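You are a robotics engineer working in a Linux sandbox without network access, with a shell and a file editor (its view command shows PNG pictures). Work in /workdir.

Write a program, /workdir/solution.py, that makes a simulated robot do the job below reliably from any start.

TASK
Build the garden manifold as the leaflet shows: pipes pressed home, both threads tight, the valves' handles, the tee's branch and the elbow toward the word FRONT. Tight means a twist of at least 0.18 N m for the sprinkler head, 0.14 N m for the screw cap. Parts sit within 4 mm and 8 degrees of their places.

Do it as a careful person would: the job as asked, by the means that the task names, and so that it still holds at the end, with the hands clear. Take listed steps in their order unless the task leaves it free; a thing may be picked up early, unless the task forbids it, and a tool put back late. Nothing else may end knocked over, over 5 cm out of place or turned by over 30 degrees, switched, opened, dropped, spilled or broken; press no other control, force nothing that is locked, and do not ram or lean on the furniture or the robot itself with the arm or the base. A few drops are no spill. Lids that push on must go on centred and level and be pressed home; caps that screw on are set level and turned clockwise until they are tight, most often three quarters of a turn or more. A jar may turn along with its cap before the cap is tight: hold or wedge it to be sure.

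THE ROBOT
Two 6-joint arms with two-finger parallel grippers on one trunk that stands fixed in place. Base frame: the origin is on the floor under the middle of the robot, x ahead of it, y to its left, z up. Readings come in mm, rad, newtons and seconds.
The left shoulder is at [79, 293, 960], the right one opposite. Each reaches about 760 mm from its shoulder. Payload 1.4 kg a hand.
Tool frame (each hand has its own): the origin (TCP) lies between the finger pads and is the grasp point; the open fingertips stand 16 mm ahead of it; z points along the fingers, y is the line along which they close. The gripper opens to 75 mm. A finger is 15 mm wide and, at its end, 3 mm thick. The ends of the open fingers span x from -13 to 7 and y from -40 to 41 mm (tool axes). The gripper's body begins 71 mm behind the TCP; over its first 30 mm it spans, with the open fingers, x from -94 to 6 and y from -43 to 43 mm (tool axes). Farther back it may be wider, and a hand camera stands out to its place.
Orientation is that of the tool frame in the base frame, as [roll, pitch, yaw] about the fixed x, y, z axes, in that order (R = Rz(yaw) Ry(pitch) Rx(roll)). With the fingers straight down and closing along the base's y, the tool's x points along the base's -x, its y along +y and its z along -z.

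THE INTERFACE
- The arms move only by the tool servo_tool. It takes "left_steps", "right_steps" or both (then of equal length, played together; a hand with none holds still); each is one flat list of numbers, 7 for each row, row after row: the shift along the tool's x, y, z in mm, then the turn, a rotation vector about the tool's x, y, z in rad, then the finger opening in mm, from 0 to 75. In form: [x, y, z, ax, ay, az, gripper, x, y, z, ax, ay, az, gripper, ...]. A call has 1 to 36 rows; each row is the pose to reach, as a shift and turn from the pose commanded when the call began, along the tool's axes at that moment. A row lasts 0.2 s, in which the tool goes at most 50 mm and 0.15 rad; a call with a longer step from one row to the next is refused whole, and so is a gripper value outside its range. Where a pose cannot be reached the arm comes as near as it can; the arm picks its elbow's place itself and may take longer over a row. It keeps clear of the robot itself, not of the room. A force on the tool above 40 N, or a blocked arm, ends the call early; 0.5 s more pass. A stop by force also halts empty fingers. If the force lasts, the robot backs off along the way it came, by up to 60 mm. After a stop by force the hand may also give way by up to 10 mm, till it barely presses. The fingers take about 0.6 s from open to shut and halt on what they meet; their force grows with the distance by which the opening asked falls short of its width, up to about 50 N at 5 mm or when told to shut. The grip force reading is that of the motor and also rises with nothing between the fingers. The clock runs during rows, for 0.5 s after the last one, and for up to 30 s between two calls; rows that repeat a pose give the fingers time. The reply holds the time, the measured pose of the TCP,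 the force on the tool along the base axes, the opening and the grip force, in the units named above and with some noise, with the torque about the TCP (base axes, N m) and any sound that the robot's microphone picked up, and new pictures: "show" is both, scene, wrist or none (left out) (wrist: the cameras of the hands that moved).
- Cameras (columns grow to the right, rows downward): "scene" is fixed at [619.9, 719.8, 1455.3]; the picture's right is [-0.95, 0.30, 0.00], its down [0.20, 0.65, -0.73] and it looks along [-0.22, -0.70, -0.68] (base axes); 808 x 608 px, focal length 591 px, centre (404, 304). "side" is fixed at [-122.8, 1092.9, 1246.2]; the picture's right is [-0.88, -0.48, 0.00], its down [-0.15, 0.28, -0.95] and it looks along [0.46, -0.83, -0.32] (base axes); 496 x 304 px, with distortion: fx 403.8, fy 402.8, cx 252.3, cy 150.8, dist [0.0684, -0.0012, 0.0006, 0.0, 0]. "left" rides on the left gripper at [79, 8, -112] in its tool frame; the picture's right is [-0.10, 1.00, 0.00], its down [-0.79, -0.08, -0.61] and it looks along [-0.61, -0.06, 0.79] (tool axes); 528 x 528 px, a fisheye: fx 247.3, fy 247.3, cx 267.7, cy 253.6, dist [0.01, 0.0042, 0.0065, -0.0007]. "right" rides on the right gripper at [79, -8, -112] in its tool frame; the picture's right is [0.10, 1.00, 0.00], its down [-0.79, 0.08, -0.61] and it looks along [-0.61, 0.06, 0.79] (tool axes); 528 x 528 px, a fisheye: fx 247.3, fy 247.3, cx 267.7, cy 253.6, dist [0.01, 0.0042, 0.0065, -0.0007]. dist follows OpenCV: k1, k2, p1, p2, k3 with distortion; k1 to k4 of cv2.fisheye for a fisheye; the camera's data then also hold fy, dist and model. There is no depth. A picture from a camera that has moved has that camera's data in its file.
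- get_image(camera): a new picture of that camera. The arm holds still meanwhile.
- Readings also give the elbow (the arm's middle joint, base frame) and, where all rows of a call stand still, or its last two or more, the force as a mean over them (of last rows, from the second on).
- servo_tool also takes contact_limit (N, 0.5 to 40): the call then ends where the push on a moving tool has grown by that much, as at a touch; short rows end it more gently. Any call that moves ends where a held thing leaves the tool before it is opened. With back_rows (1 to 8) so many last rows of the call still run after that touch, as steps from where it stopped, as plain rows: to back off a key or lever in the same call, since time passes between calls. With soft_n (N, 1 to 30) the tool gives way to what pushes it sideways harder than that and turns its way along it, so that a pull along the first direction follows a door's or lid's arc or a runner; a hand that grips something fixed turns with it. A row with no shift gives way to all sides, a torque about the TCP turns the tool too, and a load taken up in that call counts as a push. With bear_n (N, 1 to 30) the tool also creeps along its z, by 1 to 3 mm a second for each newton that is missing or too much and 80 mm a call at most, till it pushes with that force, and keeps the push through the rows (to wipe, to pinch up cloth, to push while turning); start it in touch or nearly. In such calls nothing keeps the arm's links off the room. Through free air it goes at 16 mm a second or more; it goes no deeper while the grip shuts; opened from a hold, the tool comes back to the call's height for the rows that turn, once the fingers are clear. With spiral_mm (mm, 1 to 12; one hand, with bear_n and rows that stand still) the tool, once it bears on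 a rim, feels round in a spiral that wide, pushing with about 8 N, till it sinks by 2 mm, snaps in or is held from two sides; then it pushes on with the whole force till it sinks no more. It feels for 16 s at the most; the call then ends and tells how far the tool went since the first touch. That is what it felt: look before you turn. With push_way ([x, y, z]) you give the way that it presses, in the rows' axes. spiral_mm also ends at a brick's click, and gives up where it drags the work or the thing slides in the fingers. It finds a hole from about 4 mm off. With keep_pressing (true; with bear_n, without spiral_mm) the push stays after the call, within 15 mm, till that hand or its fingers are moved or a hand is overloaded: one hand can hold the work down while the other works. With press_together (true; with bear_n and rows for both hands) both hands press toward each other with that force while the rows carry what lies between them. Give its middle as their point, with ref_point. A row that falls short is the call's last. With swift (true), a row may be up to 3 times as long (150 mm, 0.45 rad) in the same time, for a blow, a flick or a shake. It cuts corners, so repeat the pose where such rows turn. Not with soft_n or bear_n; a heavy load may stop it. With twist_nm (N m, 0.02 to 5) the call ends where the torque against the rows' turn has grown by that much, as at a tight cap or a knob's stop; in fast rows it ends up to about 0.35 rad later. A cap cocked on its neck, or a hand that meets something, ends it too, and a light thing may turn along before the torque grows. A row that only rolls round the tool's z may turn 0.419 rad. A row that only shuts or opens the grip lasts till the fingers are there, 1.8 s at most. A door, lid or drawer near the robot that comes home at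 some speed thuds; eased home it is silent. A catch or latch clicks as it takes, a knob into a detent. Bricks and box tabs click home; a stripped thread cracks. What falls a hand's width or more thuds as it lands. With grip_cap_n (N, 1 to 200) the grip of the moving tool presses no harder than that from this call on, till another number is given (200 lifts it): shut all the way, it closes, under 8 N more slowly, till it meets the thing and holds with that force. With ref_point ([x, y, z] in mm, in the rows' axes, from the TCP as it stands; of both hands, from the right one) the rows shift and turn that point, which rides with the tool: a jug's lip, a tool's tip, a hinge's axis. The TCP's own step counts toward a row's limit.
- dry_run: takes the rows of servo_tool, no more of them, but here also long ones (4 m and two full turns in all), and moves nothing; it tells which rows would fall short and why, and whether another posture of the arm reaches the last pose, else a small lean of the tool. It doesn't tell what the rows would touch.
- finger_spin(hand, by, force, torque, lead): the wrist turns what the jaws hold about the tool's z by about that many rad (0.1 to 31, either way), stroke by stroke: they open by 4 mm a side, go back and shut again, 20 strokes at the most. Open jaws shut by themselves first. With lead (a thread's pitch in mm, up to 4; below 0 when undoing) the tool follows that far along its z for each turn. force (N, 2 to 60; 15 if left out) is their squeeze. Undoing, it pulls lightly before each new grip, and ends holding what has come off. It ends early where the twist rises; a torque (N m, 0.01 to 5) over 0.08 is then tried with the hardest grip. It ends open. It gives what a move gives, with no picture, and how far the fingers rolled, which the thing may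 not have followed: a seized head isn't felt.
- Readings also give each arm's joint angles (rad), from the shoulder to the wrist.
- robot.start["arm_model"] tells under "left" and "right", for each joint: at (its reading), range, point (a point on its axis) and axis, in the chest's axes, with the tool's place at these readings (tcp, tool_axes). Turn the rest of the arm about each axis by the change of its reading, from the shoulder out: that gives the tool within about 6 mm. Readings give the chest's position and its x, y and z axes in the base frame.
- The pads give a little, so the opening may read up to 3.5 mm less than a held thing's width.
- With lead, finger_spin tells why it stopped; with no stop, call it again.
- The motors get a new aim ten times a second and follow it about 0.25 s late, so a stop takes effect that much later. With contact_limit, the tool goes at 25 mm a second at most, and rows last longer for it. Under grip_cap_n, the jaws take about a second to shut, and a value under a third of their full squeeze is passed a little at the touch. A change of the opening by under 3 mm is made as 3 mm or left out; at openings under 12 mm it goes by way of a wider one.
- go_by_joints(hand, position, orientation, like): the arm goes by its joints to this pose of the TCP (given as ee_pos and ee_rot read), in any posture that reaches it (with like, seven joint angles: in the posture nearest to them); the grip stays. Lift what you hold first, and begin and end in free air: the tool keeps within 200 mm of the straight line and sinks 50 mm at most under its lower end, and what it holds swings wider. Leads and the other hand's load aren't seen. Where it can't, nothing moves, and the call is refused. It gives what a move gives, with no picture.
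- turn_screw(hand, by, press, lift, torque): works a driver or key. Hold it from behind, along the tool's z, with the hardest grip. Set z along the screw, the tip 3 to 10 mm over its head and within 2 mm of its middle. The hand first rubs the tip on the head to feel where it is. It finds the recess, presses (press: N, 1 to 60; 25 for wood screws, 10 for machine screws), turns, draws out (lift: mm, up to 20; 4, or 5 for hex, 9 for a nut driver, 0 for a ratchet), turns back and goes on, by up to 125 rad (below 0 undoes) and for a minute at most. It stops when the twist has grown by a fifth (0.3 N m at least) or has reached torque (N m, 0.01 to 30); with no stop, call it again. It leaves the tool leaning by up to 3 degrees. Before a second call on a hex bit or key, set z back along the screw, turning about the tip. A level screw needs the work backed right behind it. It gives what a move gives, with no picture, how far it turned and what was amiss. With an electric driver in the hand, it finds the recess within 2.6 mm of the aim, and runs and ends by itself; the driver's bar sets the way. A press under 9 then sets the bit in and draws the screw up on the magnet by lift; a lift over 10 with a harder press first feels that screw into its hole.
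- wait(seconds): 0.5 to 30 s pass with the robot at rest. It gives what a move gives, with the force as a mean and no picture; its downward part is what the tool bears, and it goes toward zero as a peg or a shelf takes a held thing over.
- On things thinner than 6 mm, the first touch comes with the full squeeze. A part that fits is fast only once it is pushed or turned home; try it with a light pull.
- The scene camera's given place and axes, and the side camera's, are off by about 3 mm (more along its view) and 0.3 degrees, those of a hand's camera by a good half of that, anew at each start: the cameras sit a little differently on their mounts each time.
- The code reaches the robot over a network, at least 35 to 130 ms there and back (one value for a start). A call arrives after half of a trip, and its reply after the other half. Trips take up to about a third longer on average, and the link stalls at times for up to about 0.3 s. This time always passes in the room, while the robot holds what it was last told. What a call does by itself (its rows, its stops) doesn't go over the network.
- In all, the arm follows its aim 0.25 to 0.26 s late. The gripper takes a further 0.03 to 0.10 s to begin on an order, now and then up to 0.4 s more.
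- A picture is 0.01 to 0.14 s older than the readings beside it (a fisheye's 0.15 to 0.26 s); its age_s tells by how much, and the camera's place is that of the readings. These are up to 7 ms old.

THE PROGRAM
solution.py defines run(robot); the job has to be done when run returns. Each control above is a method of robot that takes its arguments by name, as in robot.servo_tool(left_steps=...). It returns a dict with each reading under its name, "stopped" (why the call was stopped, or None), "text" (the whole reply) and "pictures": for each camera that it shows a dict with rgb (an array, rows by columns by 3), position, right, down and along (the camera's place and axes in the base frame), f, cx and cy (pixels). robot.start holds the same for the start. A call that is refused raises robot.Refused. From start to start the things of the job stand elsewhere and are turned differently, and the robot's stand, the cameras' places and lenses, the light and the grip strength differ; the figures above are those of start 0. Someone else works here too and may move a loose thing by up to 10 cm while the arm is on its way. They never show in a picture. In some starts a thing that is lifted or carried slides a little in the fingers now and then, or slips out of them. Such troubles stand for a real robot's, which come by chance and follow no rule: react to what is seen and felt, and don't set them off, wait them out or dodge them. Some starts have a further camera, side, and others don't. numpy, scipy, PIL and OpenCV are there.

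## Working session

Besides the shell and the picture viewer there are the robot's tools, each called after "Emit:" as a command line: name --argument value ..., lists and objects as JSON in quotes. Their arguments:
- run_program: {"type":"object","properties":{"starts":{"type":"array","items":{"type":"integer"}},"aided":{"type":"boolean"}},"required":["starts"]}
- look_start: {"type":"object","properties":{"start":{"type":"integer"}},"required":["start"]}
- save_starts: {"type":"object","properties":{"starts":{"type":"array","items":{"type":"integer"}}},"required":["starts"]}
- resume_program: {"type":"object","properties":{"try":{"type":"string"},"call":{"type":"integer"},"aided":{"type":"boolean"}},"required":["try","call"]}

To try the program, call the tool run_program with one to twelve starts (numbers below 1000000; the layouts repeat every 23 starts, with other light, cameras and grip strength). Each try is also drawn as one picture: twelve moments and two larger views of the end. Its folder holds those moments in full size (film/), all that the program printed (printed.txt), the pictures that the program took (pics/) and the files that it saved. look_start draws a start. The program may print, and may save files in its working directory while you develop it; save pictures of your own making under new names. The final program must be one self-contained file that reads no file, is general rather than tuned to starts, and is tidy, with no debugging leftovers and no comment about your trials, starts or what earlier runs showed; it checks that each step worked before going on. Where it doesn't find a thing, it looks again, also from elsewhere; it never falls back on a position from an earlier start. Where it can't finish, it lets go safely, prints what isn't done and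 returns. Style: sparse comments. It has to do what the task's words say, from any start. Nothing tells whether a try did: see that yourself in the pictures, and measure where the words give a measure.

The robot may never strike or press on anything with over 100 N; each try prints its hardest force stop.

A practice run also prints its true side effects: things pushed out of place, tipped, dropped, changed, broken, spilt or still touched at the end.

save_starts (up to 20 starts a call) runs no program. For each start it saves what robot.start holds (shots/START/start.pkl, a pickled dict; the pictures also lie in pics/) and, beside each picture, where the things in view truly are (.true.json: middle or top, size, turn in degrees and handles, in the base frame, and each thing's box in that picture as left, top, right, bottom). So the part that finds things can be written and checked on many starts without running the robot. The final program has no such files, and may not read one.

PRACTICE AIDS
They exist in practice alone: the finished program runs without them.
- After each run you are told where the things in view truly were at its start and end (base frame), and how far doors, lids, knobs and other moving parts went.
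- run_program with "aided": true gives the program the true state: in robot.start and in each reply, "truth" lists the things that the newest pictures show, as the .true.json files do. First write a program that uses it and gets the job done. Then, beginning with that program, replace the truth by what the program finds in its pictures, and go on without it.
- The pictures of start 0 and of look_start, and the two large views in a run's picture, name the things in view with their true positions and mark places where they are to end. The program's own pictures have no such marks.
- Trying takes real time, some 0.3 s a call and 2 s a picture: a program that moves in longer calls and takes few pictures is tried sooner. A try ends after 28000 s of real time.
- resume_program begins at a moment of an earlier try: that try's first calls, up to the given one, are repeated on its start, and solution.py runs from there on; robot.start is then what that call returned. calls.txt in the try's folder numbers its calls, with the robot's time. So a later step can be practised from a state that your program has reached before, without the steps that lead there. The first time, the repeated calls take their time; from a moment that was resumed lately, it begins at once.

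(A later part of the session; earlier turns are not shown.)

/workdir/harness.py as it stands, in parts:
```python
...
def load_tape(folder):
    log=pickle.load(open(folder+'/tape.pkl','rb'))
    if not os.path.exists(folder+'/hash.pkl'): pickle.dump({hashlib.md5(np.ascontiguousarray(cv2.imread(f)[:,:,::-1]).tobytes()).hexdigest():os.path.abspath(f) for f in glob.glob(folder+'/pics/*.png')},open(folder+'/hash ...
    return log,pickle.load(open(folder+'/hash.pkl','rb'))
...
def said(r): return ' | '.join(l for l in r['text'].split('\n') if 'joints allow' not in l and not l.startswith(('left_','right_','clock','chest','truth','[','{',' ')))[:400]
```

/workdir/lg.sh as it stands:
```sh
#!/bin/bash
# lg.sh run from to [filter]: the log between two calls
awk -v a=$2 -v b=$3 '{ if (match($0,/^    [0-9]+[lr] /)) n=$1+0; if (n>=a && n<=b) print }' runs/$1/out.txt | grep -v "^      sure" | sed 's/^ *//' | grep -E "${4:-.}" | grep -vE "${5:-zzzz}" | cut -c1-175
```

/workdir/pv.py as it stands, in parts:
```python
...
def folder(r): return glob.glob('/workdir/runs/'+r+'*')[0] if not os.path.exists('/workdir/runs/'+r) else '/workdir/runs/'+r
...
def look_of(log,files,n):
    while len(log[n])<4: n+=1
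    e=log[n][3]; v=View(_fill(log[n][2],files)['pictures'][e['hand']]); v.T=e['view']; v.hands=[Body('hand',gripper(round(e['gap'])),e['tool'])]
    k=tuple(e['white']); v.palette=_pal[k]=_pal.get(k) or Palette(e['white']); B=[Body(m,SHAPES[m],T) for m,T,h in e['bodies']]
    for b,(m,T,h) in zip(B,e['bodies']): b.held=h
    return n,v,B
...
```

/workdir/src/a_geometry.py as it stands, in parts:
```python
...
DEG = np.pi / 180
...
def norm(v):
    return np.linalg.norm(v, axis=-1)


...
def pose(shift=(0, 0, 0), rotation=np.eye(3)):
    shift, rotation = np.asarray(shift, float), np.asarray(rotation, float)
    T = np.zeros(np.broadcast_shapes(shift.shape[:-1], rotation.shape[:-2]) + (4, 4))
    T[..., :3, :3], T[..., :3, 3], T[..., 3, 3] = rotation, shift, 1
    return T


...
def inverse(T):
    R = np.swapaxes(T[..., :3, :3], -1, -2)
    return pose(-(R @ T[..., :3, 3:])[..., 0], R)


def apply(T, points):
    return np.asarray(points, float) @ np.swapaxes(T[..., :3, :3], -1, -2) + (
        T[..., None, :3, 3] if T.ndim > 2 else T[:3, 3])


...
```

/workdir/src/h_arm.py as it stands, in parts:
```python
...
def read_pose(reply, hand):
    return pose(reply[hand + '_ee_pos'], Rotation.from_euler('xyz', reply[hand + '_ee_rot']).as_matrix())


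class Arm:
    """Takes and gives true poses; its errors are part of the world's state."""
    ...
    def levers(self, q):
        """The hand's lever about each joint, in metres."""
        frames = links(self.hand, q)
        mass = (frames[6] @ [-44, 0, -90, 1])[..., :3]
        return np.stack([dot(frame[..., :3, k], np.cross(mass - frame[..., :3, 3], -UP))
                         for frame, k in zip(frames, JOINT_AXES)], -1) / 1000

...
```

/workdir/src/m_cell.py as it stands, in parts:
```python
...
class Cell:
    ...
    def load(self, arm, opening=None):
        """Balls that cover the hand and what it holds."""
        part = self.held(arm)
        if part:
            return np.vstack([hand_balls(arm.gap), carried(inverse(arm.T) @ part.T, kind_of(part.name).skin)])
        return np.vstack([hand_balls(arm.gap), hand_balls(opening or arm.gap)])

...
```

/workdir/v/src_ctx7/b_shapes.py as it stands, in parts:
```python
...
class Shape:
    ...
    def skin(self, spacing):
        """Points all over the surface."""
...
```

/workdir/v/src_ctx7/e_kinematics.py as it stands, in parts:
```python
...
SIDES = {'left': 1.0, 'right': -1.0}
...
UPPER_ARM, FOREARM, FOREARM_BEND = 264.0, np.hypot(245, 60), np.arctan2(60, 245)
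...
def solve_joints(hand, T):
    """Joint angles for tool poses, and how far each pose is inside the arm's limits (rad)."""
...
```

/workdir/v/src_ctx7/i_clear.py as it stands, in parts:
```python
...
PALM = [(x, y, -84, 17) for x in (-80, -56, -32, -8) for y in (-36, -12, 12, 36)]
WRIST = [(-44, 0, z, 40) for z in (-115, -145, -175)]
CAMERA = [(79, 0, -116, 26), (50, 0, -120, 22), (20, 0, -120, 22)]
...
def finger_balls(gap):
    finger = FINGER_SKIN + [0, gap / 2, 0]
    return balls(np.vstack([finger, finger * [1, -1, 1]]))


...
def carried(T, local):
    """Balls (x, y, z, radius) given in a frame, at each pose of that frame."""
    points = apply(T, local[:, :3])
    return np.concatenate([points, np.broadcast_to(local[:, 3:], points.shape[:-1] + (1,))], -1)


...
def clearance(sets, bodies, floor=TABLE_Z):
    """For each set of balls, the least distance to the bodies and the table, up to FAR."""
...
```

View /workdir/v/a.png

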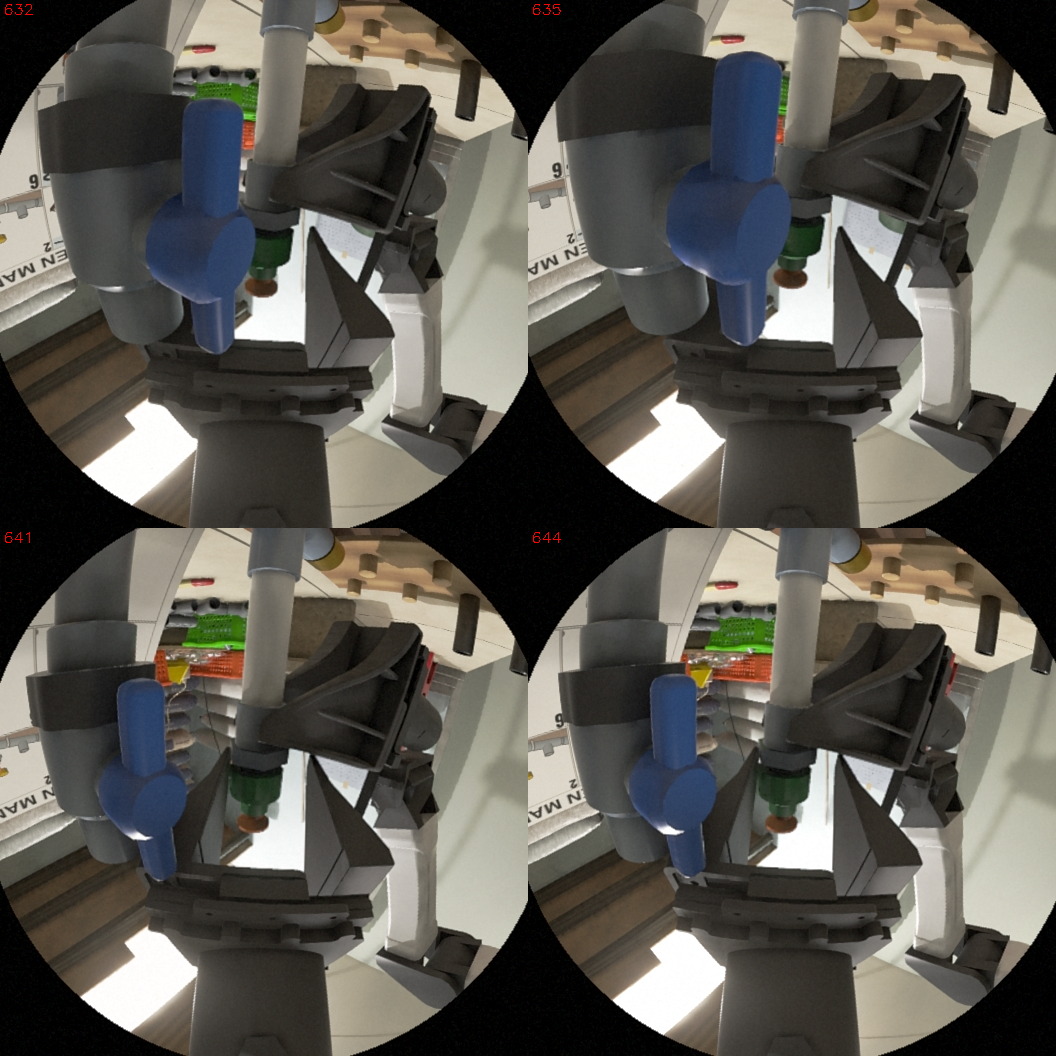

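```bash
cd /workdir && export OMP_NUM_THREADS=1 OPENBLAS_NUM_THREADS=1; cat > t16.py <<'E'
from pv import *
log,files=load_tape(folder('027_start54'))
for n in (614,617,623,626,632,633,634,635,641,644):
    n,v,B=look_of(log,files,n); T=v.hands[0].T; r=log[n][2]
    b=[b for b in B if b.name=='blue valve'][0]; p=apply(inverse(T)@b.T,b.shape.skin(3))
    tr=[t for t in r['truth'] if 'blue' in t['name']]
    cam=np.array([79,-8,-112]); d=norm(p-cam)
    print(n,'tilt %.0f'%np.degrees(np.arccos(-T[2,2])),'box',p.min(0),p.max(0),'near cam',p[d.argmin()],'%.0f'%d.min(),[ '%.1f'%clearance(carried(T,np.array(x,float)),[b],-np.inf) for x in (PALM,WRIST,CAMERA,finger_balls(47))], np.array(tr[0]['centre'])-b.centre if tr else '',r['right_wrist_torque'])
E
python t16.py; ./lg.sh 027_start54 380 500 "tighten #|reach_for|grab"
```

```text
614 tilt 81 box [  7.24 -62.06 -85.46] [ 88.15  -6.77 -35.91] near cam [ 72.51 -14.08 -76.46] 37 ['3.2', '25.0', '6.0', '-5.9'] [-1.92  0.71  1.44] [0.03, -0.01, -0.01]
617 tilt 81 box [ 15.35 -60.67 -82.53] [ 96.33  -5.65 -32.82] near cam [ 60.87 -15.15 -80.66] 37 ['11.8', '25.0', '5.7', '2.1'] [-2.83  0.72  1.46] [0.02, 0.0, -0.02]
623 tilt 80 box [  8.48 -63.27 -82.75] [ 89.65  -8.02 -32.8 ] near cam [ 74.12 -15.28 -73.32] 40 ['5.7', '25.0', '8.5', '-4.4'] [-1.7   0.44  1.42] [-0.01, 0.04, 0.01]
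626 tilt 81 box [ 16.87 -61.34 -83.32] [ 97.9   -6.4  -33.57] near cam [ 62.35 -15.85 -81.43] 36 ['13.0', '25.0', '5.8', '3.6'] [-1.72  0.64  1.43] [0.03, 0.03, -0.01]
632 tilt 80 box [  9.14 -64.09 -82.7 ] [ 90.33  -8.78 -32.75] near cam [ 71.92 -16.05 -73.69] 40 ['6.4', '25.0', '9.1', '-3.8'] [-2.77 -0.24  1.42] [-0.02, -0.03, 0.0]
633 tilt 81 box [ 16.43 -63.67 -84.7 ] [ 97.38  -8.49 -35.24] near cam [ 61.99 -17.9  -82.84] 35 ['12.2', '25.0', '6.9', '3.1'] [-2.75 -0.16  1.43] [-0.05, 0.02, -0.03]
634 tilt 81 box [ 16.8  -62.78 -84.89] [ 97.71  -7.65 -35.41] near cam [ 62.25 -17.1  -83.04] 35 ['12.5', '25.0', '6.1', '3.4'] [-2.75 -0.04  1.44] [-0.02, 0.02, 0.01]
635 tilt 81 box [ 16.98 -63.04 -84.89] [ 97.89  -7.94 -35.4 ] near cam [ 62.41 -17.4  -83.05] 35 ['12.7', '25.0', '6.4', '3.6'] [-2.74 -0.05  1.45] [-0.03, 0.03, 0.01]
641 tilt 80 box [  1.58 -70.24 -83.88] [ 82.74 -15.02 -33.79] near cam [ 67.25 -22.38 -74.49] 42 ['0.9', '24.1', '14.8', '-4.9'] [ 8.11 -0.26  1.65] [-0.11, -0.1, -0.84]
644 tilt 80 box [  2.73 -68.37 -83.19] [ 84.1  -12.93 -33.33] near cam [ 68.69 -20.03 -73.35] 42 ['1.2', '25.0', '12.6', '-6.9'] [11.09 -0.57  1.64] [0.16, -0.02, -0.4]
>grab #393 t=907 tee R at(557 -315 727) axis(0.0 0.0 1.0) tilt36 reach498 grip(0 0 42) cost0.3 play16
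>reach_for #393 t=907 
394r travel<reach_for g42.0 F(-0 1 2) Tz0.02 s67 T(2.4 -0.9 1.8) t0 y-90.0
395r reach_for<grab g42.0 F(-2 -0 1) Tz0.00 s52 T(2.5 -0.8 1.9) t0 y-90.0
396r close_in<reach_for g42.0 F(-2 0 0) Tz0.01 s55 T(2.6 -0.8 1.8) t0 y-90.0
397r close_in<reach_for g42.0 F(1 -0 -1) Tz0.04 s55 T(2.7 -0.8 1.8) t0 y-90.0
398r close_in<reach_for g42.0 F(1 -1 0) Tz0.01 s56 T(2.7 -0.8 1.7) t0 y-90.0
>grab #414 t=949 washer L at(374 -204 738) axis(0.0 0.0 1.0) tilt31 reach588 grip(-5 0 10) cost0.5 play16
>reach_for #414 t=949 
416l travel<reach_for g47.1 F(-0 0 1) Tz-0.02 s50 T(2.6 -1.5 -1.3) t0 y-90.0
417l reach_for<grab g47.1 F(-2 2 1) Tz0.02 s37 T(2.8 -1.8 -1.5) t0 y-90.0
418l close_in<reach_for g47.1 F(-2 3 0) Tz-0.06 s35 T(2.9 -1.9 -1.6) t0 y-90.0
419l close_in<reach_for g47.1 F(1 -2 -0) Tz-0.02 s32 T(2.9 -1.9 -1.6) t0 y-90.0
420l close_in<reach_for g47.1 F(1 -2 0) Tz0.02 s35 T(2.9 -1.9 -1.6) t0 y-90.0
>grab #448 t=1021 sprinkler head L at(374 -259 730) axis(0.0 -0.0 1.0) tilt44 reach634 grip(-6 0 16) cost0.7 play16
>reach_for #448 t=1021 
449l travel<reach_for g46.2 F(-1 0 1) Tz0.03 s67 T(1.0 -3.0 -1.8) t0 y-102.0
450l reach_for<grab g46.2 F(-1 3 1) Tz-0.01 s11 T(0.8 -2.4 -1.5) t0 y-102.0
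451l close_in<reach_for g46.2 F(-2 2 1) Tz0.04 s38 T(1.0 -1.7 -1.5) t0 y-102.0
452l close_in<reach_for g46.2 F(0 -1 0) Tz0.00 s38 T(0.7 -1.2 -1.5) t0 y-102.0
453l close_in<reach_for g46.2 F(2 -3 -1) Tz0.01 s39 T(0.7 -1.0 -1.5) t0 y-102.0
>reach_for #484 t=1091 hold left tilt74
486l travel<reach_for g42.9 F(1 0 1) Tz0.05 miss(-0.3 -0.1 -46.5) lean0.4 s56 T(-1.2 -1.3 -0.0) t0 y13.0 |56 T(1.0 -1.3 0.1) t0 y-96.0
487l reach_for<screw_tight g42.9 F(1 0 -1) Tz-0.01 miss(-0.3 -0.1 -46.5) lean0.3 s53 T(-1.2 -1.3 -0.1) t0 y13.0 |53 T(0.9 -1.3 0.1) t0 y-96.0
488l close_in<reach_for g42.9 F(1 1 -1) Tz0.00 miss(-0.3 -0.1 -46.5) lean0.4 s39 T(-1.1 -1.3 -0.1) t0 y13.0 |39 T(1.0 -1.3 0.1) t0 y-96.0 HEARD thud
489l close_in<reach_for g42.9 F(1 1 -2) Tz-0.03 miss(-0.3 -0.1 -46.5) lean0.4 s47 T(-1.1 -1.3 -0.1) t0 y13.0 |47 T(1.0 -1.3 0.1) t0 y-96.0
490l close_in<reach_for g42.9 F(0 -0 0) Tz0.02 miss(-0.3 -0.1 -46.5) lean0.4 s39 T(-1.1 -1.3 -0.1) t0 y13.0 |39 T(1.0 -1.4 0.1) t0 y-96.0
>tighten #492 t=1114 worth 1.0 steps 4 sprinkler head R at(526 284 897) axis(0.0 -0.0 1.0) tilt82 reach738 grip(-9 0 15) cost2.5 play16
>reach_for #492 t=1114 
493r travel<reach_for g48.0 F(-3 -2 -0) Tz0.05 miss(0.8 -0.4 -6.2) lean1.6 s57 T(-3.5 -0.5 0.7) t0 y-62.0 |27 T(0.8 -0.8 0.3) t0 y-96.0
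494r reach_for<tighten g48.0 F(-2 -3 0) Tz0.01 miss(0.7 -0.5 -6.2) lean1.5 s59 T(-3.3 -0.5 0.8) t0 y-62.0 |23 T(0.8 -0.8 0.4) t0 y-96.0
495r close_in<reach_for g48.0 F(-2 -3 1) Tz0.02 miss(0.7 -0.6 -6.1) lean1.5 s38 T(-3.4 -0.3 0.9) t0 y-62.0 |24 T(0.8 -0.7 0.4) t0 y-96.0
```

```bash
cd /workdir && ls runs/027_start54/ runs/027_start54/film; ls runs/027_start54/pics | grep -v right | grep -v left | head
```

```text
runs/027_start54/:
calls.txt
end.pkl
film
film.png
hash.pkl
out.txt
pics
printed.txt
s180.pkl
s190.pkl
s197.pkl
s208.pkl
s217.pkl
s238.pkl
s245.pkl
s254.pkl
s27.pkl
s278.pkl
s285.pkl
s294.pkl
s301.pkl
s307.pkl
s316.pkl
s331.pkl
s336.pkl
s346.pkl
s35.pkl
s352.pkl
s362.pkl
s368.pkl
s372.pkl
s382.pkl
s389.pkl
s393.pkl
s402.pkl
s409.pkl
s414.pkl
s424.pkl
s445.pkl
s448.pkl
s45.pkl
s457.pkl
s480.pkl
s653.pkl
s662.pkl
solution.py
tape.pkl

runs/027_start54/film:
00_0s.png
01_54s.png
02_112s.png
03_190s.png
04_273s.png
05_385s.png
06_478s.png
07_656s.png
08_907s.png
09_1184s.png
10_1315s.png
11_1469s.png
000_scene.json
000_scene.png
000_side.json
000_side.png
```

```bash
cd /workdir && export OMP_NUM_THREADS=1 OPENBLAS_NUM_THREADS=1; cat > t17.py <<'E'
from pv import *
log,files=load_tape(folder('027_start54'))
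for n in (639,640,641,647): print(n,said(log[n][2]),log[n][2]['right_ee_pos'])
import collections
c=collections.Counter()
for s in (46,51,54,60):
    log,files=load_tape(folder('027_start%d'%s))
    for n in log:
        if isinstance(log[n][2],dict):
            import re
            c[re.sub(r'[-\d.]+','#',said(log[n][2]))[:260]]+=1
for k,v in c.most_common(25): print(v,k)
E
python t17.py
```

```text
639 stops so far: 2 [514.3, 281.2, 924.9]
640 stops so far: 2 [513.7, 281.6, 926.1]
641 stops so far: 2 [512.1, 280.8, 910.7]
647 stops so far: 2 | stopped in row 7 (right hand): the torque grew by the amount asked; the commanded pose is now the measured one [513.7, 278.8, 912.0]
1545 
925 stops so far: #, the hardest at # N
902 stops so far: #
23 stopped in row # (right hand): the torque grew by the amount asked; the commanded pose is now the measured one
11 heard: snap
7 heard: snap | stops so far: #, the hardest at # N
3 stops so far: # | stopped in row # (right hand): the arm was blocked; the commanded pose is now the measured one
2 stops so far: # | stopped in row # (left hand): the arm was blocked; the commanded pose is now the measured one
2 right hand out of reach, approached as far as the arm can: row # (row #: the arm would meet the other arm; short by # mm and # rad) | stops so far: #
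2 heard: thud | stops so far: #
2 stops so far: #, the hardest at # N | stopped in row # (left hand): the force on the tool passed its limit at # N (the readings are from after the stop); the commanded pose is now the measured one
1 right hand out of reach, approached as far as the arm can: row # (row #: the arm can't take that pose from this posture; short by # mm and # rad)
1 stops so far: # | stopped in row # (left hand): the arm was blocked (hand on something outside); the commanded pose is now the measured one
1 stopped in row # (left hand): the torque grew by the amount asked; the commanded pose is now the measured one
1 right hand out of reach, approached as far as the arm can: row # (row #: the arm would meet the robot's body; short by # mm and # rad) | stops so far: # | stopped in row # (right hand): the arm was blocked (hand on something outside); the commanded pose is now
1 right hand out of reach, approached as far as the arm can: row # (row #: the arm can't take that pose from this posture; short by # mm and # rad) | stops so far: #
1 heard: snap | stops so far: #
1 stops so far: #, the hardest at # N | stopped in row # (right hand): the arm was blocked (hand on something outside); the commanded pose is now the measured one
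1 stops so far: #, the hardest at # N | stopped in row # (left hand): the torque grew by the amount asked; the commanded pose is now the measured one
1 stops so far: # | stopped in row # (right hand): the torque grew by the amount asked; the commanded pose is now the measured one
1 left hand out of reach, approached as far as the arm can: row # (row #: the arm can't take that pose from this posture; short by # mm and # rad)
1 stops so far: #, the hardest at # N | stopped in row # (left hand): the arm was blocked; the commanded pose is now the measured one
1 left hand out of reach, approached as far as the arm can: row # (row #: the arm can't take that pose from this posture; short by # mm and # rad) | stops so far: #, the hardest at # N
1 stops so far: #, the hardest at # N | stopped in row # (right hand): the arm was blocked; the commanded pose is now the measured one
```

```bash
cd /workdir && export OMP_NUM_THREADS=1 OPENBLAS_NUM_THREADS=1; cat > t17.py <<'E'
from pv import *
def series(run,hand,reset=True):
    log=pickle.load(open('runs/%s/tape.pkl'%run,'rb')); C=read_pose(log[0][2],hand); op=75; out=[]; prev=C
    for n in sorted(log)[1:]:
        name,a,r=log[n][:3]
        if not isinstance(r,dict) or hand+'_steps' not in a: continue
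        rows=np.array(a[hand+'_steps']).reshape(-1,7); M=read_pose(r,hand); lg=op==0<rows[-1,6]; op=rows[-1,6]
        C0=C
        C=C@pose(rows[-1,:3],Rotation.from_rotvec(rows[-1,3:6]).as_matrix())
        tag=''
        if r['stopped']: C=M; tag='S'
        elif lg:
            tag='L'
            if reset: C=M
        if 'out of reach' in r['text']: tag+='R'
        qc,q,q0=solve_joints(hand,C)[0],solve_joints(hand,M)[0],solve_joints(hand,prev)[0]; prev=M
        out.append((n,tag,op,qc,q,q0,C,M))
    return out
if __name__=='__main__':
  for reset in (True,False):
    print()
    for n,tag,op,qc,q,q0,C,M in series('027_start54','right',reset):
        if 600<n<660: print(n,tag,op,np.degrees(q-qc).round(2),np.degrees(q-q0).round(2),(M[:3,3]-C[:3,3]).round(1))
E
python t17.py | head -60
```

```text
601  0.0 [-0.35  2.09  0.61 -0.06  0.73 -0.22] [ 0.   -0.03  0.    0.02 -0.06  0.01] [  0.5  -2.9 -31. ]
602  0.0 [-0.35  2.09  0.61 -0.06  0.73 -0.22] [0. 0. 0. 0. 0. 0.] [  0.5  -2.9 -31. ]
603  0.0 [-0.22 -1.59 -0.73 -3.82  0.47  0.11] [  8.3   10.64 -21.64  13.59 -37.77  -6.53] [ 6.2  7.1 38.3]
604  0.0 [-0.15 -0.3   1.44 -2.36  0.25 -0.02] [-0.29 -0.42  0.85 -1.   -0.02  0.06] [1.7 0.2 0.6]
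605 L 46.9 [0. 0. 0. 0. 0. 0.] [ 0.01 -0.21  1.18 -0.29  0.02  0.07] [0. 0. 0.]
606  46.9 [ 0.3   1.12 -1.24  2.09 -0.66 -0.32] [ -7.99  -8.89  18.93 -11.89  37.47   6.35] [ -1.8   1.2 -12.2]
607  46.9 [ 0.24  2.04 -1.68  2.48 -0.23 -0.37] [-0.1  -0.13  0.4  -0.94  0.77  0.22] [ -2.1   1.8 -21.7]
608  46.9 [ 0.09  1.66 -1.3   1.84  0.24 -0.3 ] [ 0.18 -1.1   0.11  0.54 -0.5   0.38] [ -1.5   1.5 -17.5]
609  0.0 [-0.03  1.73 -1.28  1.64  0.24 -0.26] [-0.11  0.07  0.02 -0.2  -0.    0.04] [ -0.2   0.7 -17.7]
610  0.0 [ 0.01  1.73 -1.28  1.64  0.09 -0.26] [ 0.03 -0.    0.01 -0.   -0.15 -0.  ] [ -0.2   0.7 -17.7]
611  0.0 [-0.08 -2.49 -0.98 -2.39  0.79  0.6 ] [  8.15   9.43 -18.68  10.9  -36.79  -5.99] [ 4.   7.9 46.5]
612  0.0 [ 0.08  0.41 -1.82  1.93  0.01  0.08] [-0.28 -0.16  0.21 -0.42  0.08  0.2 ] [-0.4  1.1  2.5]
613 L 46.6 [0. 0. 0. 0. 0. 0.] [ 0.01 -0.03  0.06 -0.03 -0.01 -0.  ] [0. 0. 0.]
614  46.6 [ 0.07  1.14 -0.31 -0.15 -0.22 -0.53] [ -8.15  -7.91  18.63 -12.06  37.1    4.88] [ -0.4   0.6 -11.1]
615  46.6 [-0.2   2.04 -0.69 -0.68 -0.01 -0.58] [ 0.26 -0.28  0.11  0.66 -0.1   0.23] [  2.5  -0.3 -17. ]
616  46.6 [-0.05  2.14 -0.79 -0.09  0.18 -0.42] [-0.16 -0.89  0.03  0.71 -0.03  0.36] [  0.5   0.9 -19.7]
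617  46.6 [-0.23  2.03  0.29 -0.12  0.29 -0.39] [ 0.23 -0.09  0.12 -0.03 -0.13  0.15] [  0.6  -2.1 -27.4]
618  0.0 [-0.27  2.02  0.32 -0.13  0.51 -0.42] [-0.05 -0.01  0.03 -0.01  0.22 -0.03] [  0.5  -2.1 -27.4]
619  0.0 [-0.27  2.02  0.32 -0.13  0.51 -0.42] [0. 0. 0. 0. 0. 0.] [  0.5  -2.1 -27.4]
620  0.0 [-0.27 -2.02 -0.48 -3.85  0.68  0.21] [  8.26   9.73 -19.87  12.51 -37.4   -6.46] [ 6.5  7.2 41.7]
621  0.0 [-0.13 -0.04  0.75 -1.38  0.18 -0.07] [-0.27 -0.61  1.06 -1.    0.07  0.11] [ 1.4 -0.1 -0.6]
622 L 46.6 [0. 0. 0. 0. 0. 0.] [ 0.03  0.05 -0.   -0.15 -0.16  0.13] [0. 0. 0.]
623  46.6 [ 0.2   0.7  -0.3   1.3  -0.49 -0.56] [ -8.13  -8.48  18.59 -11.18  37.24   5.59] [ -2.   -0.  -11.6]
624  46.6 [-0.06  1.63 -0.42  1.81 -0.19 -0.53] [ 0.12 -0.07  0.01 -0.19  0.14  0.4 ] [ -0.5  -2.  -24.3]
625  46.6 [ 0.02  1.77  0.23  1.39  0.1  -0.59] [-0.01 -0.2  -0.36  0.57 -0.17  0.16] [ -2.5  -1.6 -29.8]
626  46.6 [ 0.04  1.83  0.2   1.59  0.2  -0.29] [-0.04 -0.24 -0.24  0.2   0.07  0.34] [ -2.8  -1.4 -31.2]
627  0.0 [ 0.05  1.71  0.24  1.55  0.07 -0.22] [ 0.   -0.12  0.04 -0.04 -0.12  0.07] [ -2.5  -1.6 -29.9]
628  0.0 [ 0.05  1.71  0.24  1.55  0.07 -0.22] [0. 0. 0. 0. 0. 0.] [ -2.5  -1.6 -29.9]
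629  0.0 [-0.15 -2.54  0.17 -2.37  0.46  0.19] [  8.27   9.75 -19.8   12.3  -37.    -6.53] [ 3.8  4.7 38.2]
630  0.0 [ 0.15  0.12  0.06  0.47 -0.29 -0.16] [-0.11 -0.23  0.51 -1.   -0.17  0.25] [-1.6 -0.1 -3.6]
631 L 46.9 [0. 0. 0. 0. 0. 0.] [-0.04  0.01  0.04 -0.04  0.04  0.06] [0. 0. 0.]
632  46.9 [ 0.19  0.75 -0.37  1.46 -0.35 -0.61] [ -8.17  -9.04  19.74 -11.49  37.32   5.18] [ -2.3   0.2 -12.2]
633  46.9 [ 0.08  1.4  -0.    1.67 -0.04 -0.43] [-0.02 -0.13 -0.72 -0.09  0.33  0.43] [ -2.4  -1.1 -24.4]
634  46.9 [-0.01  1.47 -1.1   1.64  0.57 -0.4 ] [ 0.12  0.02  0.01 -0.14 -0.23  0.06] [ -1.4   1.1 -16.1]
635  46.9 [ 0.07  1.57 -1.22  1.46  0.58 -0.36] [-0.1  -0.   -0.03  0.03 -0.08  0.04] [ -2.    2.1 -15.5]
636  0.0 [ 0.04  1.51 -1.12  1.42  0.33 -0.29] [-0.04 -0.07  0.1  -0.03 -0.25  0.07] [ -1.1   1.2 -15.4]
637  0.0 [ 0.05  1.5  -1.13  1.44  0.31 -0.29] [ 0.01 -0.   -0.02  0.02 -0.01 -0.  ] [ -1.2   1.3 -15.3]
638  0.0 [-0.1  -2.11 -1.62 -2.57  0.29  0.31] [  8.32  10.46 -20.85  12.07 -37.37  -5.92] [ 5.4  7.8 47.7]
639  0.0 [ 0.   -0.2  -1.17  1.1  -0.13 -0.16] [-0.28 -0.01 -0.05 -0.13 -0.19  0.12] [0.5 0.4 7.8]
640 L 46.9 [0. 0. 0. 0. 0. 0.] [ 0.09  0.03 -0.28  0.18 -0.21 -0.03] [0. 0. 0.]
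641  46.9 [ 0.81  1.31 -0.13  0.64 -1.55 -0.6 ] [ -7.52  -9.57  22.25 -13.06  36.92   5.23] [ -5.9   3.  -17.9]
642  46.9 [ 0.95  2.12  0.16  1.71 -0.94 -1.09] [-0.48 -0.06 -0.47  1.05  1.73  0.21] [-10.4   3.7 -34.9]
643  46.9 [ 1.    3.11 -0.66  2.42  0.1  -1.45] [-0.02  0.08 -0.31  0.4  -0.09  0.03] [-12.9   6.7 -43.4]
644  46.9 [ 1.03  3.83 -0.67  2.92  0.27 -1.7 ] [-0.03 -0.24  0.24 -0.   -0.09  0.01] [-14.    7.1 -54.4]
645  0.0 [ 0.43  3.53 -0.53  2.94  0.83 -1.14] [-0.6  -0.3   0.14  0.02  0.56  0.56] [ -9.    2.9 -51.9]
646  0.0 [ 0.43  3.52 -0.54  2.96  0.83 -1.14] [ 0.   -0.01 -0.    0.01  0.    0.  ] [ -9.    2.9 -51.8]
647 S 0.0 [0. 0. 0. 0. 0. 0.] [  4.48   1.7   -3.2    2.14 -18.48  -2.89] [0. 0. 0.]
648  0.0 [-0.55 -3.57  0.84 -4.52  3.36  1.46] [ 1.02  0.53 -0.9   0.89 -3.21 -0.53] [ 5.6 10.7 53.6]
649  0.0 [ 0.04 -0.65  0.47 -0.76  0.27  0.51] [-0.25 -0.17  0.19 -0.46  0.29  0.17] [-0.4  1.   7.2]
650 L 46.9 [0. 0. 0. 0. 0. 0.] [ 0.02  0.07 -0.04  0.21 -0.06 -0.15] [0. 0. 0.]
651  46.9 [-0.2   1.1  -0.4   1.74  0.77 -0.32] [ 1.16 -9.07 17.04 -6.38 -0.53 -0.77] [ -0.7  -1.2 -16.7]
654  46.9 [ 1.6   1.8  -2.83  1.22 -1.76 -1.25] [-91.33 -62.05  29.31 103.36  23.83  38.33] [ 6.8 -1.4  5.2]

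601  0.0 [-0.1   1.4   2.4   0.03  1.   -1.44] [ 0.   -0.03  0.    0.02 -0.06  0.01] [ -5.8  -2.7 -37.9]
602  0.0 [-0.1   1.4   2.4   0.03  1.   -1.44] [0. 0. 0. 0. 0. 0.] [ -5.8  -2.7 -37.9]
603  0.0 [ 0.19 -3.91  3.87 -4.07  0.85 -1.56] [  8.3   10.64 -21.64  13.59 -37.77  -6.53] [-2.2  7.  31.7]
604  0.0 [ 0.2  -2.58  5.94 -2.54  0.56 -1.71] [-0.29 -0.42  0.85 -1.   -0.02  0.06] [-5.6  0.3 -6.2]
605 L 46.9 [ 0.21 -2.79  7.12 -2.83  0.58 -1.63] [ 0.01 -0.21  1.18 -0.29  0.02  0.07] [ -6.5  -1.  -11.9]
606  46.9 [ 0.42  0.7   1.76  0.19 -0.08 -1.57] [ -7.99  -8.89  18.93 -11.89  37.47   6.35] [ -8.    0.2 -24.3]Exception ignored on flushing sys.stdout:
BrokenPipeError: [Errno 32] Broken pipe
```

```bash
cd /workdir && export OMP_NUM_THREADS=1 OPENBLAS_NUM_THREADS=1; cat > t18.py <<'E'
from t17 import *
rows=[]
for s in (46,51,54,60):
  for hand in SIDES:
    log=pickle.load(open('runs/027_start%d/tape.pkl'%s,'rb')); ok=False; prev=None
    for n,tag,op,qc,q,q0,C,M in series('027_start%d'%s,hand):
        if 'L' in tag or 'S' in tag: ok=True; prev=C; continue
        if 'R' in tag: ok=False
        a=np.array(log[n][1][hand+'_steps']).reshape(-1,7); 
        if ok and op>0 and prev is not None and len(a)>2:
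            S=prev@pose(a[:,:3],Rotation.from_rotvec(a[:,3:6]).as_matrix()); Q=np.vstack([solve_joints(hand,prev)[0],solve_joints(hand,S)[0]])
            # play model
            w=np.zeros(6); 
            for d in np.diff(Q,axis=0): w=np.clip(w+d/(1.2*DEG),-1,1)
            if q[2]-FOREARM_BEND>0.45: rows.append((s,hand,q,q-qc,w,Arm.levers(type('A',(),{'hand':hand}),q)))
        prev=C
print(len(rows))
for j in range(6):
    for key in [None]+[(s,h) for s in (46,51,54,60) for h in SIDES]:
        R=[r for r in rows if abs(r[4][j])>.99 and (key is None or r[:2]==key)]
        if len(R)<15: continue
        y=np.degrees([r[3][j] for r in R]); w=np.array([r[4][j] for r in R]); l=np.array([r[5][j] for r in R])
        A=np.c_[np.ones(len(R)),l,-w,-w*np.abs(l)] if j in (1,2,3) else np.c_[np.ones(len(R)),l,-w]
        if j==0: A=np.c_[np.ones(len(R)),-w]
        x=np.linalg.lstsq(A,y,rcond=None)[0]
        if key is None or j in (1,): print(j+1,key,len(R),x.round(2),'res %.2f'%np.median(np.abs(y-A@x)*1.48),'lever %.2f..%.2f'%(l.min(),l.max()))
E
python t18.py
```

```text
1052
1 None 355 [0.05 0.32] res 0.41 lever 0.00..0.00
2 None 709 [-0.03  1.1   0.39  1.14] res 0.51 lever 0.22..0.63
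2 (46, 'left') 229 [ 0.51 -0.29  1.31 -0.76] res 0.33 lever 0.26..0.61
2 (46, 'right') 53 [-1.11  3.95  2.06 -2.09] res 0.82 lever 0.26..0.58
2 (51, 'left') 106 [ 0.11  1.23 -0.84  4.18] res 0.50 lever 0.26..0.57
2 (51, 'right') 96 [-0.27  1.01  0.37  0.98] res 0.68 lever 0.22..0.63
2 (54, 'left') 50 [-0.97  3.82  0.84  0.21] res 0.44 lever 0.26..0.60
2 (54, 'right') 48 [ 0.14  0.78  1.56 -1.53] res 0.76 lever 0.26..0.63
2 (60, 'left') 47 [-0.7   2.02 -3.15  8.03] res 0.99 lever 0.25..0.60
2 (60, 'right') 80 [ 1.05 -1.34  0.51  0.84] res 0.57 lever 0.25..0.56
3 None 588 [ 0.8  -1.98 -0.27  3.15] res 0.91 lever 0.12..0.39
4 None 777 [0.08 0.9  0.15 3.74] res 0.77 lever -0.04..0.15
5 None 331 [-0.04 -2.25  0.48] res 0.55 lever -0.07..0.07
6 None 384 [-0.06  0.    0.43] res 0.47 lever -0.00..0.00
```

```bash
cd /workdir && grep -n "^>install\|TROUBLE" runs/027_start46/out.txt | cut -c1-130 | head -50; ./lg.sh 027_start46 352 400 | cut -c1-150
```

```text
41:>install #29 t=207 == screw cap
149:!!TROUBLE tighten 114 the screw cap jams before it is down
231:!!TROUBLE tighten 182 the screw cap jams before it is down
313:!!TROUBLE tighten 250 the screw cap jams before it is down
396:>install #319 t=743 == long pipe
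432:>install #342 t=790 == short pipe
471:>install #364 t=840 == short pipe
620:!!TROUBLE enter 482 the short pipe does not go into its place
719:>install #558 t=1233 == long pipe
775:>install #598 t=1313 == adaptor
831:>install #635 t=1387 == blue valve
837:!!TROUBLE reach_for 637 the blue valve is not where it was
883:!!TROUBLE leave 661 the blue valve is not seen in its place
927:>install #687 t=1524 == red valve
996:>install #731 t=1609 == tee
1072:>install #780 t=1700 == washer
1171:!!TROUBLE reach_for 836 the washer is not where it was
1327:!!TROUBLE enter 955 the washer does not go into its place
1470:!!TROUBLE enter 1068 the washer does not go into its place
1481:>install #1073 t=2390 == long pipe
1491:!!TROUBLE enter 1075 the header is not where it was
1506:!!TROUBLE enter 1081 the header is not where it was
1521:!!TROUBLE enter 1085 the header is not where it was
1536:!!TROUBLE enter 1089 the header is not where it was
1544:!!TROUBLE enter 1092 the left arm was stopped on its way
1559:!!TROUBLE enter 1096 the header is not where it was
1574:!!TROUBLE enter 1100 the header is not where it was
1589:!!TROUBLE enter 1104 the header is not where it was
352l watch<review g20.8 F(-0 0 0) Tz0.01 miss(-2.4 -0.7 25.8) lean2.5 hand(0.3 0.3 2.6) s43 T(2.5 -0.5 0.4) t3 y-115.0 |51 T(3.1 -0.2 0.5) t0 y-89.0
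>regain #352 t=815 
353l enter<advance g20.8 F(2 -1 -1) Tz0.01 miss(1.7 -0.7 11.8) lean0.6 hand(0.4 0.4 2.4) s42 T(2.9 -0.4 0.4) t1 y-115.0 |53 T(3.2 0.1 0.5) t0 y-89.0
354l enter<advance g20.8 F(0 0 0) Tz-0.02 miss(0.7 0.5 6.0) lean0.6
355l enter<advance g20.8 F(-2 1 -0) Tz-0.05 miss(0.0 1.0 2.9) lean0.6
356l enter<advance g20.8 F(0 1 1) Tz-0.02 miss(-0.8 0.4 1.8) lean0.6
357l touch<enter g20.8 F(2 0 0) Tz0.01 miss(-0.8 -0.8 -4.3) lean0.4
>press_home #357 t=825 
358l touch<sink g20.8 F(0 -0 -0) Tz0.02 miss(-0.6 -0.4 -20.7) lean0.8
359l review<sink g20.8 F(-1 0 0) Tz-0.01 miss(-0.2 0.1 -20.9) lean0.9 hand(0.5 0.4 2.3) s10 T(3.1 0.4 -0.1) t1 y-115.0 |49 T(3.5 0.6 0.5) t0 y-89.0
360l pulse12<press g20.8 F(-2 1 4) Tz0.01 miss(-0.2 0.3 -22.1) lean0.9
361l pulse16<press g20.8 F(-1 -0 3) Tz0.01 miss(-0.5 0.8 -21.8) lean1.0
362l pulse20<press g20.8 F(-3 2 3) Tz-0.10 miss(-1.2 0.6 -23.4) lean1.1 HEARD snap
>leave #362 t=837 
363l let_go<leave g36.7 F(-1 0 0) Tz0.01 miss(-0.3 0.0 -22.3) lean0.7
364l let_go<leave g36.7 F(2 -1 0) Tz-0.02 miss(-0.3 0.0 -22.8) lean0.6 s59 T(2.3 0.6 -0.3) t0 y-115.0 |50 T(3.5 0.5 0.5) t0 y-89.0
>install #364 t=840 == short pipe
>grab #364 t=840 short pipe L at(457 372 741) axis(0.5 -0.9 -0.0) tilt47 reach426 grip(-7 0 68) cost1.2 play16
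>reach_for #364 t=840 
365l travel<reach_for g36.7 F(-1 -0 1) Tz0.02 s33 T(3.1 -0.3 -0.0) t90 y29.0
366l reach_for<grab g36.7 F(-1 -0 1) Tz0.03 s41 T(3.4 -0.3 -0.4) t90 y29.0
367l close_in<reach_for g36.7 F(-3 -1 4) Tz-0.02 s39 T(3.6 -0.3 -0.5) t90 y29.0
368l close_in<reach_for g36.7 F(-3 -1 3) Tz-0.01 s34 T(3.9 -0.3 -0.7) t90 y29.0
369l close_in<reach_for g36.7 F(-5 -2 4) Tz-0.02 s36 T(4.1 -0.4 -0.9) t90 y29.0
370l pinch<grasp g20.8 F(-1 -3 3) Tz0.08
371l pinch<grasp g20.8 F(-2 -1 2) Tz0.03
372l take<advance g20.8 F(1 -1 -1) Tz-0.01
373l watch<take g20.8 F(1 -1 -2) Tz0.02 hand(27.4 -0.5 17.1) s43 T(3.6 0.3 -1.3) t91 y36.0
>enter #373 t=860 
374l travel<enter g20.8 F(-2 0 1) Tz0.01 miss(3.8 6.0 23.2) lean0.9
375l watch<review g20.8 F(-1 0 1) Tz0.00 miss(4.9 6.5 22.6) lean0.6 hand(27.1 -0.5 17.1) s71 T(2.3 2.2 0.4) t178 y95.0 |58 T(3.6 1.1 0.4) t0 y-89.0
376l enter<advance g20.8 F(-0 0 0) Tz0.00 miss(2.7 3.9 7.8) lean0.7 hand(27.2 -0.5 17.0) s63 T(2.1 1.8 0.2) t178 y95.0 |46 T(3.5 0.8 0.4) t0 y-89.0
377l enter<advance g20.8 F(-0 -0 0) Tz-0.01 miss(-0.8 1.3 1.8) lean0.6
378l enter<advance g20.8 F(0 1 -0) Tz0.03 miss(-0.3 -0.5 2.4) lean0.6
379l touch<enter g20.8 F(-1 2 1) Tz-0.03 miss(2.2 -1.5 0.9) lean0.7
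380l enter<advance g20.8 F(-1 1 -0) Tz0.00 miss(-0.5 -0.1 2.2) lean0.8
381l enter<advance g20.8 F(0 1 0) Tz-0.02 miss(0.2 0.1 3.1) lean0.6
382l touch<enter g20.8 F(-0 -0 1) Tz-0.03 miss(2.6 -1.1 0.5) lean0.8
383l enter<advance g20.8 F(-1 0 1) Tz0.03 miss(1.4 -0.8 3.3) lean0.6
384l enter<advance g20.8 F(-0 0 0) Tz-0.01 miss(-0.9 1.0 0.6) lean1.0
385l enter<advance g20.8 F(-0 -0 -0) Tz-0.03 miss(-0.7 1.4 2.1) lean1.0
386l touch<enter g20.8 F(-3 0 4) Tz0.02 miss(1.0 0.3 -0.5) lean0.6
387l enter<advance g20.8 F(-1 -1 -0) Tz0.01 miss(0.3 1.5 18.5) lean0.6
388l watch<review g20.8 F(0 0 -0) Tz-0.02 miss(0.6 0.6 17.9) lean0.7 hand(27.1 -0.4 17.0) s73 T(1.4 1.0 0.0) t178 y95.0 |54 T(3.1 0.1 0.4) t0 y-89.0
389l enter<advance g20.8 F(-1 0 1) Tz-0.03 miss(-0.7 1.3 8.4) lean0.7 hand(27.1 -0.4 16.7) s63 T(2.1 0.6 0.6) t179 y95.0 |46 T(3.2 0.1 0.4) t0 y-89.0
390l enter<advance g20.8 F(-0 0 2) Tz0.00 miss(-1.7 1.1 0.7) lean1.1
391l enter<advance g20.8 F(0 -0 1) Tz0.01 miss(0.8 -0.1 1.4) lean1.1
392l touch<enter g20.8 F(-3 1 3) Tz-0.02 miss(1.7 0.5 -0.1) lean0.9
393l enter<advance g20.8 F(-0 -0 1) Tz0.02 miss(1.1 -0.4 5.3) lean0.6
394l enter<advance g20.8 F(0 0 -0) Tz0.00 miss(-1.1 0.3 3.3) lean0.7
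395l touch<enter g20.8 F(0 -0 1) Tz0.01 miss(0.3 -0.5 -0.4) lean0.5
396l enter<advance g20.8 F(-0 -0 0) Tz0.04 miss(1.0 -0.1 3.4) lean0.7
397l enter<advance g20.8 F(-1 -0 0) Tz0.01 miss(-1.0 -0.1 0.4) lean1.2
398l enter<advance g20.8 F(-1 1 0) Tz-0.03 miss(1.8 -0.1 3.2) lean0.6
399l touch<enter g20.8 F(-3 1 3) Tz0.02 miss(3.6 0.1 0.2) lean0.6
400l enter<advance g20.8 F(1 -1 -1) Tz-0.01 miss(2.7 0.8 17.8) lean0.5
```

```bash
cd /workdir && ./lg.sh 027_start46 400 560 | awk '/touch<enter/{print prev " => " $0; next} /watch<review|TROUBLE|^>/{print} {prev=$0}' | sed -E 's/(enter<advance|touch<enter|watch<review) g[0-9.]+ F\([^)]*\) Tz[-0-9.]+//g' | cut -c1-150
```

```text
401l  miss(2.1 1.2 17.2) lean0.4 hand(27.2 -0.3 16.6) s74 T(2.0 0.7 -0.2) t180 y95.0 |55 T(2.4 0.3 0.4) t0 y-89.0
403l  miss(0.1 -1.1 4.1) lean1.0 => 404l  miss(0.5 -0.8 -1.6) lean0.9
405l  miss(0.5 0.7 5.5) lean0.7 => 406l  miss(2.2 0.8 -0.5) lean0.6
409l  miss(-2.5 -0.5 4.1) lean1.1 => 410l  miss(-1.2 -0.9 0.1) lean0.8
412l  miss(0.9 0.0 17.7) lean0.6 hand(27.2 -0.2 16.4) s73 T(2.0 1.2 0.2) t180 y95.0 |57 T(2.6 0.6 0.4) t0 y-89.0
416l  miss(-0.7 -1.3 5.2) lean0.7 => 417l  miss(0.2 -1.2 -2.5) lean0.5
420l  miss(-0.6 0.4 1.6) lean0.9 => 421l  miss(1.0 0.1 -1.5) lean0.6
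424l  miss(-0.4 2.7 0.8) lean1.1 => 425l  miss(2.1 1.3 0.5) lean0.5
427l  miss(1.7 1.9 18.7) lean0.5 hand(27.2 -0.2 16.4) s74 T(2.4 1.5 0.2) t180 y95.0 |58 T(2.6 0.7 0.4) t0 y-89.0
431l  miss(1.6 0.9 2.5) lean1.0 => 432l  miss(2.7 0.9 -0.8) lean0.8
435l  miss(0.9 -2.0 5.2) lean0.6 => 436l  miss(1.2 -1.4 -1.1) lean0.5
439l  miss(-0.4 1.7 0.7) lean0.9 => 440l  miss(0.9 1.4 -1.0) lean0.6
442l  miss(0.4 -0.2 18.8) lean0.7 hand(27.2 -0.1 16.3) s72 T(2.1 0.1 0.2) t179 y95.0 |59 T(2.3 0.1 0.4) t0 y-89.0
446l  miss(0.4 -1.7 3.3) lean0.6 => 447l  miss(0.5 -2.9 -0.9) lean0.5
448l  miss(-1.9 -0.5 3.8) lean0.7 => 449l  miss(-1.0 -1.8 -0.7) lean0.5
452l  miss(0.3 0.7 2.9) lean0.9 => 453l  miss(1.3 0.7 -1.1) lean0.7
455l  miss(1.4 0.1 19.2) lean0.6 hand(27.3 -0.1 16.3) s73 T(1.4 0.6 0.7) t180 y94.0 |58 T(2.3 0.1 0.4) t0 y-89.0
459l  miss(2.8 -1.3 6.9) lean0.7 => 460l  miss(1.6 -2.1 -1.2) lean0.8
463l  miss(-0.5 1.6 2.0) lean0.9 => 464l  miss(0.9 1.5 -0.0) lean0.6
467l  miss(-2.4 -1.9 3.7) lean0.9 => 468l  miss(0.0 -2.4 -0.6) lean0.4
470l  miss(-2.1 -0.4 18.1) lean1.1 hand(27.3 -0.1 15.7) s71 T(2.0 1.2 -0.2) t179 y95.0 |56 T(3.1 0.7 0.4) t0 y-89.0
474l  miss(1.4 -0.7 3.7) lean0.8 => 475l  miss(1.7 -0.3 -0.8) lean0.9
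476l  miss(1.8 1.7 4.5) lean0.9 => 477l  miss(2.6 1.8 0.3) lean0.7
480l  miss(-0.7 0.6 5.1) lean0.6 => 481l  miss(0.3 -0.4 -1.1) lean0.5
!!TROUBLE enter 482 the short pipe does not go into its place
>recover #482 t=1073 
>find_header #482 t=1073 
>inspect #484 t=1085 
>enter #484 t=1085 
486l  miss(-0.8 -1.5 22.4) lean0.4 hand(29.5 0.0 16.6) s69 T(2.3 -0.9 -0.3) t179 y94.0 |58 T(2.6 -0.1 0.5) t0 y-89.0
490l  miss(-0.7 0.1 3.6) lean0.6 => 491l  miss(0.2 0.2 -1.3) lean0.4
494l  miss(-2.0 1.5 0.6) lean1.1 => 495l  miss(-0.4 1.1 -0.7) lean0.6
497l  miss(0.2 0.6 3.5) lean0.4 => 498l  miss(0.6 -0.6 0.0) lean0.3
500l  miss(0.7 0.1 17.5) lean0.7 hand(29.5 0.0 17.5) s69 T(2.1 0.6 0.5) t179 y94.0 |59 T(2.8 0.1 0.4) t0 y-89.0
504l  miss(-1.3 -0.5 3.0) lean0.8 => 505l  miss(0.0 -1.1 -1.6) lean0.4
508l  miss(-0.5 -0.8 4.7) lean0.7 => 509l  miss(0.5 -0.5 -1.6) lean0.4
511l  miss(0.1 -0.3 3.7) lean0.6 => 512l  miss(0.8 0.1 -1.4) lean0.5
514l  miss(1.1 -0.3 20.0) lean0.5 hand(29.6 -0.0 17.7) s75 T(1.8 -0.0 -0.0) t180 y95.0 |58 T(3.1 0.1 0.4) t0 y-89.0
518l  miss(1.1 1.1 3.7) lean0.9 => 519l  miss(3.0 -0.6 0.0) lean0.3
520l  miss(1.3 -0.5 3.8) lean0.8 => 521l  miss(2.1 -1.3 0.3) lean0.4
524l  miss(0.4 -0.7 3.9) lean0.5 => 525l  miss(2.0 -1.0 -0.3) lean0.4
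527l  miss(0.6 0.9 20.0) lean0.4 hand(29.6 -0.0 17.6) s75 T(2.1 0.5 -0.0) t180 y95.0 |57 T(3.1 0.6 0.4) t0 y-89.0
530l  miss(0.1 1.3 3.1) lean0.4 => 531l  miss(1.0 -0.2 -1.4) lean0.4
534l  miss(-3.5 1.1 2.4) lean0.9 => 535l  miss(-3.2 0.4 0.1) lean0.8
536l  miss(-1.2 0.3 3.7) lean0.7 => 537l  miss(-0.6 -0.2 -0.9) lean0.5
539l  miss(-0.0 0.6 19.6) lean0.3 hand(29.6 -0.0 17.6) s71 T(1.8 0.9 0.4) t180 y95.0 |58 T(3.2 0.6 0.4) t0 y-89.0
543l  miss(1.3 -3.1 2.4) lean0.7 => 544l  miss(3.8 -4.3 -0.0) lean0.4
546l  miss(-0.4 -2.1 5.3) lean0.5 => 547l  miss(2.0 -2.2 0.2) lean0.7
550l  miss(1.7 0.5 4.1) lean0.6 => 551l  miss(1.1 1.3 -5.7) lean0.9
>press_home #551 t=1216 
>leave #556 t=1230 
>install #558 t=1233 == long pipe
>grab #558 t=1233 long pipe L at(590 412 729) axis(0.0 -0.0 1.0) tilt37 reach541 grip(0 0 50) cost0.3 play16
>reach_for #558 t=1233 
```

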